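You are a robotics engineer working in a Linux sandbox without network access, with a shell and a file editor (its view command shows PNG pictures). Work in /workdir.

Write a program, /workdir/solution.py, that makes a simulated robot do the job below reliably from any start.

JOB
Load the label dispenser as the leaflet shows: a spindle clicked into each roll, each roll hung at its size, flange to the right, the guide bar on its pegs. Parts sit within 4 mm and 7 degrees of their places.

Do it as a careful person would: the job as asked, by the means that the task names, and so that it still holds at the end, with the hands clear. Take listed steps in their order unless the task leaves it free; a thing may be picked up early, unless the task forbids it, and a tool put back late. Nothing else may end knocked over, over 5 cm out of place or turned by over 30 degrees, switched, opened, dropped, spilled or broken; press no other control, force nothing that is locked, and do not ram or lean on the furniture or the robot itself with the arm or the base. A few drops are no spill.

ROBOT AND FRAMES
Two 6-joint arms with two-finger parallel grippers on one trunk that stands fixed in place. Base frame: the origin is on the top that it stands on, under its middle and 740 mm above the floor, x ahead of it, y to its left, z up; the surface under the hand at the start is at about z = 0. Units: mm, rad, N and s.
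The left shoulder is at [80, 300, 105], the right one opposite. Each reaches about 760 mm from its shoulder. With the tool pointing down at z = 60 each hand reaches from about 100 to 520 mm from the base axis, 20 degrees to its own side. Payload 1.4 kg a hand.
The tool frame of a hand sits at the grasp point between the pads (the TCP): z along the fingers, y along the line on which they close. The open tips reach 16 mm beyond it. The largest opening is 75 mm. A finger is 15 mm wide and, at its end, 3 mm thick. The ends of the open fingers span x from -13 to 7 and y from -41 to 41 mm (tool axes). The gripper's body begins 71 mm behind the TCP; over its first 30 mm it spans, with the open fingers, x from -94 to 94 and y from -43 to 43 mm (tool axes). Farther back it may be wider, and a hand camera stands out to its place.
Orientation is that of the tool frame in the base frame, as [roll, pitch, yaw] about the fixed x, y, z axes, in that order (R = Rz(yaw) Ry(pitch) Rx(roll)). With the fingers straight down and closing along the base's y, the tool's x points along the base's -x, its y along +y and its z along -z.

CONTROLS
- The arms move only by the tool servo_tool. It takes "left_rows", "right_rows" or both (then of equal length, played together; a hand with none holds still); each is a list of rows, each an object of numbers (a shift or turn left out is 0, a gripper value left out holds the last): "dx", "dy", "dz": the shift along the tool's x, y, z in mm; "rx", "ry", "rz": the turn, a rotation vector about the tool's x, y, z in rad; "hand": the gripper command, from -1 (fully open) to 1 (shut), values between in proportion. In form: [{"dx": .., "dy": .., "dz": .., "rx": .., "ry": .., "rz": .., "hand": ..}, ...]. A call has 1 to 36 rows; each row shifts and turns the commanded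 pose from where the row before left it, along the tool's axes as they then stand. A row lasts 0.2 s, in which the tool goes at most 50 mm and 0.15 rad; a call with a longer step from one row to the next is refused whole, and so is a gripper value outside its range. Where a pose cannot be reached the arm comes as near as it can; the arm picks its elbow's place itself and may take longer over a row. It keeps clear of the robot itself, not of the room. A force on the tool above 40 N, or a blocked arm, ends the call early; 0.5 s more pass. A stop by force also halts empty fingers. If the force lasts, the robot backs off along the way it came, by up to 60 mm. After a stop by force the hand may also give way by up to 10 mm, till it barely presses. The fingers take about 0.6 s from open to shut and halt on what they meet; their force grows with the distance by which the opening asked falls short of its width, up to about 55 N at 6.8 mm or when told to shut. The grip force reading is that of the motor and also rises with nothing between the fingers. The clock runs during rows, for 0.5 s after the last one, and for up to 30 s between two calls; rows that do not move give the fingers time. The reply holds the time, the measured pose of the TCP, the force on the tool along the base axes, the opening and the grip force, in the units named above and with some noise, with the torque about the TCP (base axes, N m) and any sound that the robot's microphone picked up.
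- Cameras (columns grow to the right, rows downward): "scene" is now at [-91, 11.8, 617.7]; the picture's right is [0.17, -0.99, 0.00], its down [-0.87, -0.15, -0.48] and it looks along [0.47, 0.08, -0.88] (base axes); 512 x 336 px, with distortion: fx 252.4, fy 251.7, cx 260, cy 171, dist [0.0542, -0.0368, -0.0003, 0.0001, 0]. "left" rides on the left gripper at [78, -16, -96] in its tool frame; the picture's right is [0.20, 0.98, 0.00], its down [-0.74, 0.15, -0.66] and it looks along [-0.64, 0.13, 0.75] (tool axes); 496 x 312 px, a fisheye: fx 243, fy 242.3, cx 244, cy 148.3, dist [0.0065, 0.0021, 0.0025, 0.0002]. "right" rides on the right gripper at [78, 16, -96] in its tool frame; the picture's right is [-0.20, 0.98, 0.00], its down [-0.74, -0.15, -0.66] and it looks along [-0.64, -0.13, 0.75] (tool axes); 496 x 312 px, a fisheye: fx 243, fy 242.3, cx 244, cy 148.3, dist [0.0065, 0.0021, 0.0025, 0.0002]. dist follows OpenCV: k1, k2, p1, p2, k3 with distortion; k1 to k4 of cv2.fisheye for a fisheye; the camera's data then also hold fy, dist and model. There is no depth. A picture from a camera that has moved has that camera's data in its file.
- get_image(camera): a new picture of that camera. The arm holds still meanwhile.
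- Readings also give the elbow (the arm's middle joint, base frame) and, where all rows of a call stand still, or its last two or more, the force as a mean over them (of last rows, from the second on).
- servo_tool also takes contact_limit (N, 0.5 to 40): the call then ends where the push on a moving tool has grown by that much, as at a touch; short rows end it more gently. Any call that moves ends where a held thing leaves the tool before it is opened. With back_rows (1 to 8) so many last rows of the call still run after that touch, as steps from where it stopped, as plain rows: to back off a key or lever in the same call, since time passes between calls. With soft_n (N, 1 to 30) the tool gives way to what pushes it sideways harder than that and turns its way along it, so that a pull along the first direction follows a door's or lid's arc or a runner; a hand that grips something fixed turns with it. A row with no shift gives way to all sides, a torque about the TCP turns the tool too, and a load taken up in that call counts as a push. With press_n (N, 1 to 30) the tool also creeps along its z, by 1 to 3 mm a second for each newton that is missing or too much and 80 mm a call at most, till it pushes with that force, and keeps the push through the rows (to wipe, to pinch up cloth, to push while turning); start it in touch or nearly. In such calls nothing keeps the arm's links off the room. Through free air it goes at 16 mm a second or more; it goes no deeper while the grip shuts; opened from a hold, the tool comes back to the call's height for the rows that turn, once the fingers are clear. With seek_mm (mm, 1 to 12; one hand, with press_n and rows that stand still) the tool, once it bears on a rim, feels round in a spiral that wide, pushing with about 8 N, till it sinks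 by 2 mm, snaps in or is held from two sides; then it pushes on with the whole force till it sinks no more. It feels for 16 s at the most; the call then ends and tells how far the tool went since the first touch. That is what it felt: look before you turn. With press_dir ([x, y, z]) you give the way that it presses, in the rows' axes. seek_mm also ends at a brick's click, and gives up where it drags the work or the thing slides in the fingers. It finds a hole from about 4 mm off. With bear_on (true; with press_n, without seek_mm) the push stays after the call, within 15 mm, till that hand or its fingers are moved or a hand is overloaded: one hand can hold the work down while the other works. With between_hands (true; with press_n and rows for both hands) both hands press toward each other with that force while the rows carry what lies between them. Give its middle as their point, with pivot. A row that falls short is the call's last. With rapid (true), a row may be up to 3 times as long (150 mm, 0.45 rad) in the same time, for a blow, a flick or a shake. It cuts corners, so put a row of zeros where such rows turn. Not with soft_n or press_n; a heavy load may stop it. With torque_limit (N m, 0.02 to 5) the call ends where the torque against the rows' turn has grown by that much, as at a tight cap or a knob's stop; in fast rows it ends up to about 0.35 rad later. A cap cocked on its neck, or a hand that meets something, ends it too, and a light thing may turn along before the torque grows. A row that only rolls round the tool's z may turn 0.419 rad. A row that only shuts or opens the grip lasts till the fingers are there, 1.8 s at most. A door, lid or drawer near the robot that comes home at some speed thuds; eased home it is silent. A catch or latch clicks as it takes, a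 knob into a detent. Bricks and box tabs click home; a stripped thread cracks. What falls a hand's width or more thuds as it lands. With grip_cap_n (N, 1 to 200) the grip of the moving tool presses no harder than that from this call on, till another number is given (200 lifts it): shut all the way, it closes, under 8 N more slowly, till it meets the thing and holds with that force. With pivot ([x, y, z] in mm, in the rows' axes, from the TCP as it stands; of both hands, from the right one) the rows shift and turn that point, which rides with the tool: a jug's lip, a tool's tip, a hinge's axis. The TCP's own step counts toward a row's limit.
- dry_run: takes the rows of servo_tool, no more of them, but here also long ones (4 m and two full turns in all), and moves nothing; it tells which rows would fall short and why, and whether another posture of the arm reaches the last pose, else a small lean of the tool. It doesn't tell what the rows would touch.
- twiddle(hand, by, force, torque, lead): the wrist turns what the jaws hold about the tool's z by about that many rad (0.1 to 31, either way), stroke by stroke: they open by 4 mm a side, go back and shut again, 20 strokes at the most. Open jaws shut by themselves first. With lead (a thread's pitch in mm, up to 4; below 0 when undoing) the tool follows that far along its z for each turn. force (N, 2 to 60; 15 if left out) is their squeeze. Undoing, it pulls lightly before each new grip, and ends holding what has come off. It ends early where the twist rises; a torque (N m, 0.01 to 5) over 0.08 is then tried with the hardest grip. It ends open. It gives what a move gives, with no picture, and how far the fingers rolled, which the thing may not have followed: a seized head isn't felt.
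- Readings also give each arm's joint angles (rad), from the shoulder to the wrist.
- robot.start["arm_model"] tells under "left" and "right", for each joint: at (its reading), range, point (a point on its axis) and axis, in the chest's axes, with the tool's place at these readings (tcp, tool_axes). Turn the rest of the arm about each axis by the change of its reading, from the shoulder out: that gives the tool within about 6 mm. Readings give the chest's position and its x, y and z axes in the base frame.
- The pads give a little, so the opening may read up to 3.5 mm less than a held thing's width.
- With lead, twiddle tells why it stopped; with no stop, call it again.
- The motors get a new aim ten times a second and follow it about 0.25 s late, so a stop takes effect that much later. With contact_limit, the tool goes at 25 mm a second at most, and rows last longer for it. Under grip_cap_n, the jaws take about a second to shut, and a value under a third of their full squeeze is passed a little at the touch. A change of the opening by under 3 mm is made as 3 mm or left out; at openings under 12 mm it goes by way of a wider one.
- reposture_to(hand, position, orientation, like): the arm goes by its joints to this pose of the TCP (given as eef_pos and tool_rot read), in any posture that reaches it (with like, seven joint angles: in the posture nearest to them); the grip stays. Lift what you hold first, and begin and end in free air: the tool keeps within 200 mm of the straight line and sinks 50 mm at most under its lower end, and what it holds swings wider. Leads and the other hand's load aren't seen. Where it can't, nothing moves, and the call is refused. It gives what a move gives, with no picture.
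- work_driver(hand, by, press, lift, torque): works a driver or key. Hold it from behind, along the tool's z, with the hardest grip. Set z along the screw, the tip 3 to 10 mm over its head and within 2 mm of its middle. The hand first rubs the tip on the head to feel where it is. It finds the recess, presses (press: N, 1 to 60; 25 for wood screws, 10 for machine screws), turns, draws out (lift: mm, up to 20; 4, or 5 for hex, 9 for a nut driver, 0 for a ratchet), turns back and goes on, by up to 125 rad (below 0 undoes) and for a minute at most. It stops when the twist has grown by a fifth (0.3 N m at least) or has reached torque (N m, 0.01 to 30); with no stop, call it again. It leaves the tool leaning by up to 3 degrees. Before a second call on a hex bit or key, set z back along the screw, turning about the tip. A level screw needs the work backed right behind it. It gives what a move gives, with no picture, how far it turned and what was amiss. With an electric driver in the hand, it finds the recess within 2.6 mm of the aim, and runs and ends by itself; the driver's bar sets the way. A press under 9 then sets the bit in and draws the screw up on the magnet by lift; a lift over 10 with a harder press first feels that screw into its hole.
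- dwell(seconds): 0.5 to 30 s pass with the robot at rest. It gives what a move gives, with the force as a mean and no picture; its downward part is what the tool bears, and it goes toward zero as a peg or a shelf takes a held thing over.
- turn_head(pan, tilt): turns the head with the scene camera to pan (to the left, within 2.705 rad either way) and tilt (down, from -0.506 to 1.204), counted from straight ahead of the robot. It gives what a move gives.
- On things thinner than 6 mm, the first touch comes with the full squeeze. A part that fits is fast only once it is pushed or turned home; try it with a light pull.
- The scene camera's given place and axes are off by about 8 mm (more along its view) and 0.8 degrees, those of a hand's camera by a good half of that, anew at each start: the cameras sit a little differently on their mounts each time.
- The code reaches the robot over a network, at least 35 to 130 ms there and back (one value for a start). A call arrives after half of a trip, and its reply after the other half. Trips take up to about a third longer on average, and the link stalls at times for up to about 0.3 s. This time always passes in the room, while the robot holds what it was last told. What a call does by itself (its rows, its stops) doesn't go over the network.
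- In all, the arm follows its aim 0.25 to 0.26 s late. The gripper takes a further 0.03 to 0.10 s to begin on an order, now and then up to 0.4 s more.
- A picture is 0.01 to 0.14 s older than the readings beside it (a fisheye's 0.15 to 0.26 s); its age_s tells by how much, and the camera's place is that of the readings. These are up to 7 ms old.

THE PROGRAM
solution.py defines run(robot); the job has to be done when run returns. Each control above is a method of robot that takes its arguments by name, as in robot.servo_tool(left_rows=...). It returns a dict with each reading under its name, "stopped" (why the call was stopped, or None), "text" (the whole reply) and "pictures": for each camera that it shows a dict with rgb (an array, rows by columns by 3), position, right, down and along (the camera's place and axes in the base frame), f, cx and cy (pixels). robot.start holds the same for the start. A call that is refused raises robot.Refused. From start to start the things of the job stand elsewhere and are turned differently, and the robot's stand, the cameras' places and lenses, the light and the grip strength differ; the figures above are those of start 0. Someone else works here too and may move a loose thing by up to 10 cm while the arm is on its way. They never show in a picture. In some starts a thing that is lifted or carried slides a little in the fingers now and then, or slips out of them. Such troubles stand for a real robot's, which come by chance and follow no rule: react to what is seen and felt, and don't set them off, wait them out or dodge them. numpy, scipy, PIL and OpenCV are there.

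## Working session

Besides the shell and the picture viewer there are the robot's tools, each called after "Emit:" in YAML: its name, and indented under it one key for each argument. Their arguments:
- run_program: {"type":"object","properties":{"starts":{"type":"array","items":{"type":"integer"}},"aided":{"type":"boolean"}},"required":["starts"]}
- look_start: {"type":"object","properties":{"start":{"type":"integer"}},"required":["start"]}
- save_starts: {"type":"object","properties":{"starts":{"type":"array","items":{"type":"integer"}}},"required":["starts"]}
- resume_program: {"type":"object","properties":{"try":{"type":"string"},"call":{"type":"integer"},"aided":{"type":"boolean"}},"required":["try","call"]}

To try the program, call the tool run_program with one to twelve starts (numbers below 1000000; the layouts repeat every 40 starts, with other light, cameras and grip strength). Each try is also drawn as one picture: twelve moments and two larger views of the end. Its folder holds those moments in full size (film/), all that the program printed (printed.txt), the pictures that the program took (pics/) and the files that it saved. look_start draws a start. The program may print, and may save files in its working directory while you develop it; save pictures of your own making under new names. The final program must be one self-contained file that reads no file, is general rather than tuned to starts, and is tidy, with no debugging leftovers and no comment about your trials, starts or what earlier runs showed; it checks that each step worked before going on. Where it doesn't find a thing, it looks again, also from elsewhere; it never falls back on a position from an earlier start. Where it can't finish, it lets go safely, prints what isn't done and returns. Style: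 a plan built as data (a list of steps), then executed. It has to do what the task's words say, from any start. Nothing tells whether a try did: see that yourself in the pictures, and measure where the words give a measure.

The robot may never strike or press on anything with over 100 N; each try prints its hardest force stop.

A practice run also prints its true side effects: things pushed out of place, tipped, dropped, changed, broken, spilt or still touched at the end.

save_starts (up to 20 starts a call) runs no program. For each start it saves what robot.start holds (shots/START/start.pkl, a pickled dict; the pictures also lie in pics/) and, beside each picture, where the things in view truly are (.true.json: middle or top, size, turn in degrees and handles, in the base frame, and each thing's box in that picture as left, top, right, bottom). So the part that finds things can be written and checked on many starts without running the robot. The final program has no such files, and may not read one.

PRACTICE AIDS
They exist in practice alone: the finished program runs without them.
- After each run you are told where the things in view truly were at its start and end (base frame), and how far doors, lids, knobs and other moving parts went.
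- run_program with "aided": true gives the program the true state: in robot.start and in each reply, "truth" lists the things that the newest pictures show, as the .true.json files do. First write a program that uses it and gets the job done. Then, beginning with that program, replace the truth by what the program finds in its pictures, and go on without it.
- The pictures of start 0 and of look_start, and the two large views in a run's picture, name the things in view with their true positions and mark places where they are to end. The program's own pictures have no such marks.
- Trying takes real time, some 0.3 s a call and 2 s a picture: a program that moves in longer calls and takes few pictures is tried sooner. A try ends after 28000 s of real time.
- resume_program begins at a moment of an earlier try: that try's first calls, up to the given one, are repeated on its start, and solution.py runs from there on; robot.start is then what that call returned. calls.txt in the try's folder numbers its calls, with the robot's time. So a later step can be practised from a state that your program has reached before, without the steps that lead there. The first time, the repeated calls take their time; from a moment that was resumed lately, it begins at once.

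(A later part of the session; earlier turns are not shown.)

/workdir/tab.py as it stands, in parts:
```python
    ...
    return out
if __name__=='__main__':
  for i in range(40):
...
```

View /workdir/v/m0.png

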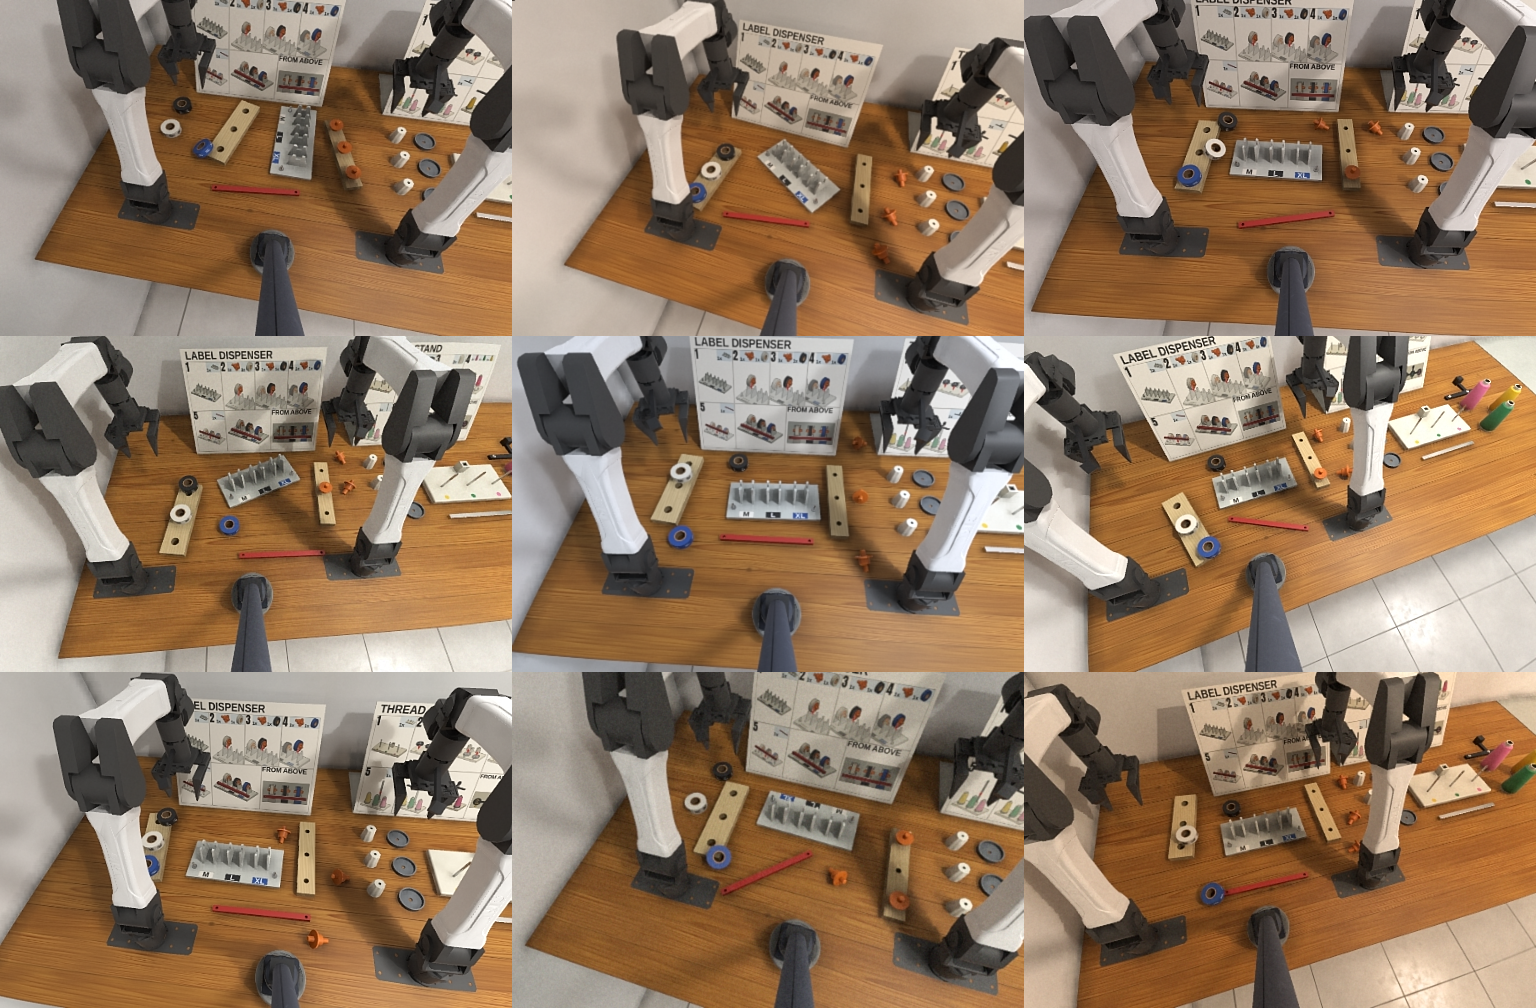

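```bash
cd /workdir; cat > lib0.py <<'E'
import numpy as np, cv2, pickle, os, time
from scipy.spatial.transform import Rotation as Rot
np.set_printoptions(precision=2, suppress=True, linewidth=160)
DOWN=np.diag([-1.,1.,-1.])
def Rz(a): return Rot.from_euler('z',a,degrees=True).as_matrix()
def Ry(a): return Rot.from_euler('y',a,degrees=True).as_matrix()
def Rx(a): return Rot.from_euler('x',a,degrees=True).as_matrix()
class Arm:
    def __init__(s,robot,side):
        s.r=robot; s.side=side; s.take(robot.start); s.cp=s.p.copy(); s.cR=s.R.copy()
    def take(s,r):
        s.last=r
        s.p=np.array(r[s.side+'_eef_pos']); s.R=Rot.from_euler('xyz',r[s.side+'_tool_rot']).as_matrix()
    def rows(s,p,R,step=30,turn=.12,hand=None):
        rv=Rot.from_matrix(s.cR.T@R).as_rotvec(); d=np.array(p,float)-s.cp
        n=max(1,int(np.ceil(max(np.linalg.norm(d)/step,np.linalg.norm(rv)/turn))))
        rows=[]; Rc=s.cR
        for i in range(n):
            l=Rc.T@d/n
            row=dict(dx=l[0],dy=l[1],dz=l[2],rx=rv[0]/n,ry=rv[1]/n,rz=rv[2]/n)
            if hand is not None: row['hand']=hand
            rows.append({k:float(v) for k,v in row.items()}); Rc=Rc@Rot.from_rotvec(rv/n).as_matrix()
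        return rows
    def go(s,p,R,step=30,hand=None,**kw):
        rows=s.rows(p,R,step,hand=hand)
        r=s.r.servo_tool(**{s.side+'_rows':rows},**kw); s.take(r)
        s.cp=np.array(p,float); s.cR=R
        print(s.side,'cmd',s.cp,'err',s.p-s.cp,np.degrees(Rot.from_matrix(s.R@R.T).as_rotvec()),'F',r[s.side+'_force'],'w',r[s.side+'_width'],r['stopped'],'t',r['time_s'],list(r['pictures']))
        return r
E
cat > e1.py <<'E'
def run(robot):
    print(os.getcwd(), os.listdir('.'), os.path.exists('/workdir/lib0.py'))
    print([m for m in dir(robot) if not m.startswith('_')])
    print(robot.start.get('truth'))
    L=Arm(robot,'left'); R=Arm(robot,'right')
    r=R.go([350,-214,120],DOWN); print(r['text']); print(r.keys())
    for i in range(3):
        R.go(R.cp,DOWN)
    R.go([320,-214,60],DOWN)
    r=robot.get_image(camera='right'); print(r['text']); print(r.keys()); print(r.get('truth'))
    R.go([340,-214,45],Ry(30)@DOWN)
    robot.get_image(camera='right')
    R.go([260,-214,45],Ry(-10)@DOWN)
    robot.get_image(camera='right')
    R.go([300,-214,130],DOWN)
    R.go([300,-30,110],DOWN)
    robot.get_image(camera='right')
    R.go([280,-30,110],Ry(30)@DOWN)
    robot.get_image(camera='right')
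    R.go([300,-100,100],Rz(70)@DOWN)
    robot.get_image(camera='right')
    R.go([300,-214,130],DOWN)
    L.go([270,266,80],DOWN)
    robot.get_image(camera='left')
    L.go([330,266,60],Ry(30)@DOWN)
    robot.get_image(camera='left')
    L.go([330,200,160],DOWN)
    L.go([420,50,130],Ry(-25)@DOWN)
    robot.get_image(camera='left')
    L.go([420,-20,100],Ry(-25)@DOWN)
    robot.get_image(camera='left')
    L.go([300,100,160],DOWN)
    L.go([200,100,60],DOWN)
    robot.get_image(camera='left')
E
cat lib0.py e1.py > solution.py
```

```text
(no output)
```

Emit:
run_program:
  starts: [0]
  aided: true

```text
start 0: the program ran to its end; ended at 30 s after 30 calls; force stops 0; side effects: none; picture: runs/004_start0/film.png
truly, at the start (base frame, mm): dispenser base middle [290.0, 24.0, 32.0], turned -86.0 degrees; label roll middle [257.0, 266.0, 28.0], turned -78.0 degrees; label roll middle [432.0, 170.0, 10.0], turned 10.0 degrees; label roll middle [179.0, 250.0, 28.0], turned 22.0 degrees; guide bar middle [156.0, 67.0, 6.0], turned 112.0 degrees; roll spindle middle [299.0, -214.0, 15.0], turned 105.0 degrees; roll spindle middle [429.0, -271.0, 15.0], turned -68.0 degrees; roll spindle middle [427.0, -34.0, 15.0], turned -33.0 degrees; cone holder middle [400.0, -322.0, 21.0], turned -90.0 degrees; cone holder middle [315.0, -322.0, 21.0], turned -90.0 degrees; cone dish middle [399.0, -405.0, 6.0], turned -90.0 degrees; loading block middle [257.0, 266.0, 9.0], turned -78.0 degrees; cone dish middle [307.0, -405.0, 6.0], turned -90.0 degrees; cone holder middle [230.0, -322.0, 21.0], turned -90.0 degrees; spindle block middle [310.0, -150.0, 9.0], turned -90.0 degrees; cone dish middle [215.0, -405.0, 6.0], turned -90.0 degrees
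truly, at the end (base frame, mm): dispenser base middle [290.0, 24.0, 32.0], turned -86.0 degrees; label roll middle [257.0, 266.0, 28.0], turned -78.0 degrees; label roll middle [432.0, 170.0, 10.0], turned 10.0 degrees; label roll middle [179.0, 250.0, 28.0], turned 22.0 degrees; guide bar middle [156.0, 67.0, 6.0], turned 112.0 degrees; roll spindle middle [299.0, -214.0, 15.0], turned 105.0 degrees; roll spindle middle [429.0, -271.0, 15.0], turned -68.0 degrees; roll spindle middle [427.0, -34.0, 15.0], turned -33.0 degrees; spindle block middle [310.0, -150.0, 9.0], turned -90.0 degrees; cone holder middle [315.0, -322.0, 21.0], turned -90.0 degrees; cone holder middle [230.0, -322.0, 21.0], turned -90.0 degrees; loading block middle [257.0, 266.0, 9.0], turned -78.0 degrees; cone holder middle [400.0, -322.0, 21.0], turned -90.0 degrees; cone dish middle [307.0, -405.0, 6.0], turned -90.0 degrees; cone dish middle [215.0, -405.0, 6.0], turned -90.0 degrees; cone dish middle [399.0, -405.0, 6.0], turned -90.0 degrees
'cone holder', 'centre': [315.0, -322.0, 21.0], 'size': [35.0, 33.0, 42.0], 'yaw': -90.0, 'tilt': 0, 'foot_top_z': [0.0, 42.0]}, {'name': 'cone holder', 'centre': [400.0, -322.0, 21.0], 'size': [35.0, 33.0, 42.0], 'yaw': -90.0, 'tilt': 0, 'foot_top_z': [0.0, 42.0]}, {'name': 'cone holder', 'centre': [230.0, -322.0, 21.0], 'size': [35.0, 33.0, 42.0], 'yaw': -90.0, 'tilt': 0, 'foot_top_z': [0.0, 42.0]}, {'name': 'loading block', 'centre': [257.0, 266.0, 9.0], 'size': [66.0, 230.0, 18.0], 'yaw': -78.0, 'tilt': 0, 'foot_top_z': [0.0, 18.0]}, {'name': 'cone dish', 'centre': [307.0, -405.0, 6.0], 'size': [58.0, 58.0, 11.0], 'yaw': -90.0, 'tilt': 0, 'foot_top_z': [0.0, 11.0]}, {'name': 'cone dish', 'centre': [399.0, -405.0, 6.0], 'size': [58.0, 58.0, 11.0],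 'yaw': -90.0, 'tilt': 0, 'foot_top_z': [0.0, 11.0]}, {'name': 'cone dish', 'centre': [215.0, -405.0, 6.0], 'size': [58.0, 58.0, 11.0], 'yaw': -90.0, 'tilt': 0, 'foot_top_z': [0.0, 11.0]}]
right cmd [ 340. -214.   45.] err [-3.3 -0.3  2. ] [-0.34 -3.41  0.09] F [-8.4, -0.3, -0.7] w 75.0 None t 6.4 []
right cmd [ 260. -214.   45.] err [-1.2  0.4 -2.7] [ 0.2  -2.38  0.02] F [3.1, 0.5, -0.8] w 75.0 None t 8.4 []
right cmd [ 300. -214.  130.] err [-7.7 -0.2 -3.2] [-0.5  -3.32 -0.22] F [-4.6, -0.4, -2.1] w 75.0 None t 9.8 []
right cmd [300. -30. 110.] err [-5.8 -1.7  0. ] [ 0.43 -2.69 -0.01] F [-4.1, -5.3, -3.2] w 75.0 None t 11.8 []
right cmd [280. -30. 110.] err [ 1.6 -1.8 -3.2] [  0.21 -16.99   0.01] F [-7.1, -3.7, -2.4] w 75.0 None t 13.2 []
right cmd [ 300. -100.  100.] err [ 4.9  0.2 -0.1] [  0.41 -15.66  -0.8 ] F [3.1, 3.8, 2.5] w 75.0 None t 16.0 []
right cmd [ 300. -214.  130.] err [ 0.2  0.6 -0.1] [  0.05 -16.79   0.49] F [2.2, 2.6, 0.2] w 75.0 None t 18.9 []
left cmd [270. 266.  80.] err [0.9 0.4 0.6] [-0.09  0.69  0.03] F [4.9, 0.2, 2.2] w 75.0 None t 20.4 []
left cmd [330. 266.  60.] err [-7.  -0.8  1.9] [ 0.38 -3.99 -0.3 ] F [-6.3, 0.7, -1.1] w 75.0 None t 22.0 []
left cmd [330. 200. 160.] err [-12.3   0.5  -1.7] [ 0.2  -1.89 -0.09] F [-1.2, 1.9, -1.6] w 75.0 None t 23.6 []
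left cmd [420.  50. 130.] err [-12.9   3.4   6.1] [ 0.08 -2.39 -0.28] F [1.0, -0.4, 0.3] w 75.0 None t 25.6 []
left cmd [420. -20. 100.] err [-8.7  2.3  8.4] [-0.54 -3.19 -0.31] F [-5.4, 6.4, -3.8] w 75.0 None t 26.8 []
left cmd [300. 100. 160.] err [-8.9 -3.1 -1.6] [-0.08 -3.5   0.37] F [0.3, -1.3, 0.9] w 75.0 None t 28.6 []
left cmd [200. 100.  60.] err [-5.2  0.1 -4.4] [ 0.1  -2.69  0.21] F [3.7, -3.8, 0.6] w 75.0 None t 30.2 []
```

```bash
cd /workdir; ls -R runs/004_start0; cut -c1-400 runs/004_start0/printed.txt; cat runs/004_start0/calls.txt | cut -c1-200 | head -40
```

```text
runs/004_start0:
calls.txt
film
film.png
pics
printed.txt
solution.py

runs/004_start0/film:
00_0s.png
01_0s.png
02_6s.png
03_6s.png
04_12s.png
05_12s.png
06_19s.png
07_19s.png
08_26s.png
09_26s.png
10_30s.png
11_30s.png

runs/004_start0/pics:
000_left.json
000_left.png
000_right.json
000_right.png
000_scene.json
000_scene.png
006_right.json
006_right.png
009_right.json
009_right.png
011_right.json
011_right.png
015_right.json
015_right.png
017_right.json
017_right.png
019_right.json
019_right.png
023_left.json
023_left.png
025_left.json
025_left.png
029_left.json
029_left.png
031_left.json
031_left.png
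034_left.json
034_left.png
/workdir/runs/004_start0 ['.link', 'solution.py', 'printed.txt', 'pics'] True
['Refused', 'start']
[{'name': 'dispenser base', 'centre': [290.0, 24.0, 32.0], 'size': [250.0, 115.0, 63.0], 'yaw': -86.0, 'tilt': 0, 'foot_top_z': [0.0, 63.0]}, {'name': 'label roll', 'centre': [257.0, 266.0, 28.0], 'size': [56.0, 55.0, 20.0], 'yaw': -78.0, 'tilt': 0, 'foot_top_z': [18.0, 38.0]}, {'name': 'label roll', 'centre': [432.0, 170.0, 10.0], 'size': [56.0, 55.0, 20.0], 'yaw': 10.0, 'tilt': 0, 'foot_top_z': 
right cmd [ 350. -214.  120.] err [ 1.6  0.2 -1.1] [0.49 0.4  0.09] F [7.1, 1.1, 3.2] w 75.0 None t 1.3 []
time_s: 1.3
left_eef_pos: [398.0, 295.4, 120.4]
left_tool_rot: [-3.135, -0.001, -3.14]
left_force: [0.3, -0.6, 0.6]
left_ft_torque: [-0.02, 0.0, -0.03]
left_width: 75.0
left_finger_force: 0.0
left_joint angles: [0.009, 0.433, 0.0, 1.316, 1.395, 1.564, 0.009]
left_elbow: [190.9, 299.0, 345.1]
right_eef_pos: [351.6, -213.8, 118.9]
right_tool_rot: [3.133, -0.007, -3.14]
right_force: [7.1, 1.1, 3.2]
right_ft_torque: [0.02, 0.09, 0.07]
right_width: 75.0
right_finger_force: 0.2
right_joint angles: [0.246, 0.29, 0.0, 1.518, 1.339, 1.56, 0.244]
right_elbow: [153.0, -277.0, 358.0]
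right joints allow a turn about the tool's z of: [1.745, -2.443]
chest position: [0.2, 0.2, 104.8]
chest axes: [[1.0, 0.0, 0.0], [0.0, 1.0, 0.0], [0.0, 0.0, 1.0]]
head pan, tilt: [0.169, 1.072]
dict_keys(['stopped', 'text', 'time_s', 'left_eef_pos', 'left_tool_rot', 'left_force', 'left_ft_torque', 'left_width', 'left_finger_force', 'left_joint angles', 'left_elbow', 'right_eef_pos', 'right_tool_rot', 'right_force', 'right_ft_torque', 'right_width', 'right_finger_force', 'right_joint angles', 'right_elbow', "right joints allow a turn about the tool's z of", 'chest position', 'chest axes',
right cmd [ 350. -214.  120.] err [ 1.   0.4 -1.8] [0.49 0.57 0.09] F [5.0, 0.6, 1.7] w 75.0 None t 2.1 []
right cmd [ 350. -214.  120.] err [ 1.   0.4 -1.8] [0.49 0.57 0.09] F [4.7, 0.1, 1.2] w 75.0 None t 2.9 []
right cmd [ 350. -214.  120.] err [ 0.9  0.4 -1.8] [0.49 0.57 0.09] F [4.4, 1.0, 1.6] w 75.0 None t 3.6 []
right cmd [ 320. -214.   60.] err [ 1.1  0.1 -0.6] [0.49 0.52 0.2 ] F [5.5, 0.9, 1.4] w 75.0 None t 4.8 []
taken
dict_keys(['stopped', 'text', 'taken', 'truth', 'pictures'])
[{'name': 'dispenser base', 'centre': [290.0, 24.0, 32.0], 'size': [250.0, 115.0, 63.0], 'yaw': -86.0, 'tilt': 0, 'foot_top_z': [0.0, 63.0]}, {'name': 'label roll', 'centre': [257.0, 266.0, 28.0], 'size': [56.0, 55.0, 20.0], 'yaw': -78.0, 'tilt': 0, 'foot_top_z': [18.0, 38.0]}, {'name': 'label roll', 'centre': [432.0, 170.0, 10.0], 'size': [56.0, 55.0, 20.0], 'yaw': 10.0, 'tilt': 0, 'foot_top_z': 
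right cmd [ 340. -214.   45.] err [-3.3 -0.3  2. ] [-0.34 -3.41  0.09] F [-8.4, -0.3, -0.7] w 75.0 None t 6.4 []
right cmd [ 260. -214.   45.] err [-1.2  0.4 -2.7] [ 0.2  -2.38  0.02] F [3.1, 0.5, -0.8] w 75.0 None t 8.4 []
right cmd [ 300. -214.  130.] err [-7.7 -0.2 -3.2] [-0.5  -3.32 -0.22] F [-4.6, -0.4, -2.1] w 75.0 None t 9.8 []
right cmd [300. -30. 110.] err [-5.8 -1.7  0. ] [ 0.43 -2.69 -0.01] F [-4.1, -5.3, -3.2] w 75.0 None t 11.8 []
right cmd [280. -30. 110.] err [ 1.6 -1.8 -3.2] [  0.21 -16.99   0.01] F [-7.1, -3.7, -2.4] w 75.0 None t 13.2 []
right cmd [ 300. -100.  100.] err [ 4.9  0.2 -0.1] [  0.41 -15.66  -0.8 ] F [3.1, 3.8, 2.5] w 75.0 None t 16.0 []
right cmd [ 300. -214.  130.] err [ 0.2  0.6 -0.1] [  0.05 -16.79   0.49] F [2.2, 2.6, 0.2] w 75.0 None t 18.9 []
left cmd [270. 266.  80.] err [0.9 0.4 0.6] [-0.09  0.69  0.03] F [4.9, 0.2, 2.2] w 75.0 None t 20.4 []
left cmd [330. 266.  60.] err [-7.  -0.8  1.9] [ 0.38 -3.99 -0.3 ] F [-6.3, 0.7, -1.1] w 75.0 None t 22.0 []
left cmd [330. 200. 160.] err [-12.3   0.5  -1.7] [ 0.2  -1.89 -0.09] F [-1.2, 1.9, -1.6] w 75.0 None t 23.6 []
left cmd [420.  50. 130.] err [-12.9   3.4   6.1] [ 0.08 -2.39 -0.28] F [1.0, -0.4, 0.3] w 75.0 None t 25.6 []
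left cmd [420. -20. 100.] err [-8.7  2.3  8.4] [-0.54 -3.19 -0.31] F [-5.4, 6.4, -3.8] w 75.0 None t 26.8 []
left cmd [300. 100. 160.] err [-8.9 -3.1 -1.6] [-0.08 -3.5   0.37] F [0.3, -1.3, 0.9] w 75.0 None t 28.6 []
left cmd [200. 100.  60.] err [-5.2  0.1 -4.4] [ 0.1  -2.69  0.21] F [3.7, -3.8, 0.6] w 75.0 None t 30.2 []
1 1.3 s servo_tool
2 2.1 s servo_tool
3 2.9 s servo_tool
4 3.6 s servo_tool
5 4.8 s servo_tool
6 4.8 s get_image
7 6.4 s servo_tool
8 6.5 s get_image
9 8.4 s servo_tool
10 8.5 s get_image
11 9.8 s servo_tool
12 11.8 s servo_tool
13 11.8 s get_image
14 13.2 s servo_tool
15 13.3 s get_image
16 16.0 s servo_tool
17 16.1 s get_image
18 18.9 s servo_tool
19 20.4 s servo_tool
20 20.5 s get_image
21 22.0 s servo_tool
22 22.1 s get_image
23 23.6 s servo_tool
24 25.6 s servo_tool
25 25.7 s get_image
26 26.8 s servo_tool
27 26.9 s get_image
28 28.6 s servo_tool
29 30.2 s servo_tool
30 30.2 s get_image
```

```bash
cd /workdir; cat > mont.py <<'E'
import sys,cv2,numpy as np
def mont(files,dst,cols=2,s=1.5):
    ims=[]
    for f in files:
        im=cv2.imread(f); im=cv2.resize(im,None,fx=s,fy=s,interpolation=cv2.INTER_CUBIC)
        cv2.putText(im,f.split('/')[-1],(5,18),0,.55,(0,255,255),2); ims.append(im)
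    h=max(i.shape[0] for i in ims); w=max(i.shape[1] for i in ims)
    ims=[cv2.copyMakeBorder(i,0,h-i.shape[0],0,w-i.shape[1],0) for i in ims]
    while len(ims)%cols: ims.append(np.zeros_like(ims[0]))
    cv2.imwrite(dst,np.vstack([np.hstack(ims[i:i+cols]) for i in range(0,len(ims),cols)]))
if __name__=='__main__':
    mont(sys.argv[4:],sys.argv[1],int(sys.argv[2]),float(sys.argv[3]))
E
P=runs/004_start0/pics; python3 mont.py v/a.png 2 2 $P/006_right.png $P/009_right.png $P/011_right.png $P/015_right.png $P/017_right.png $P/019_right.png;  python3 mont.py v/b.png 2 2 $P/023_left.png $P/025_left.png $P/029_left.png $P/031_left.png $P/034_left.png
```

```text
(no output)
```

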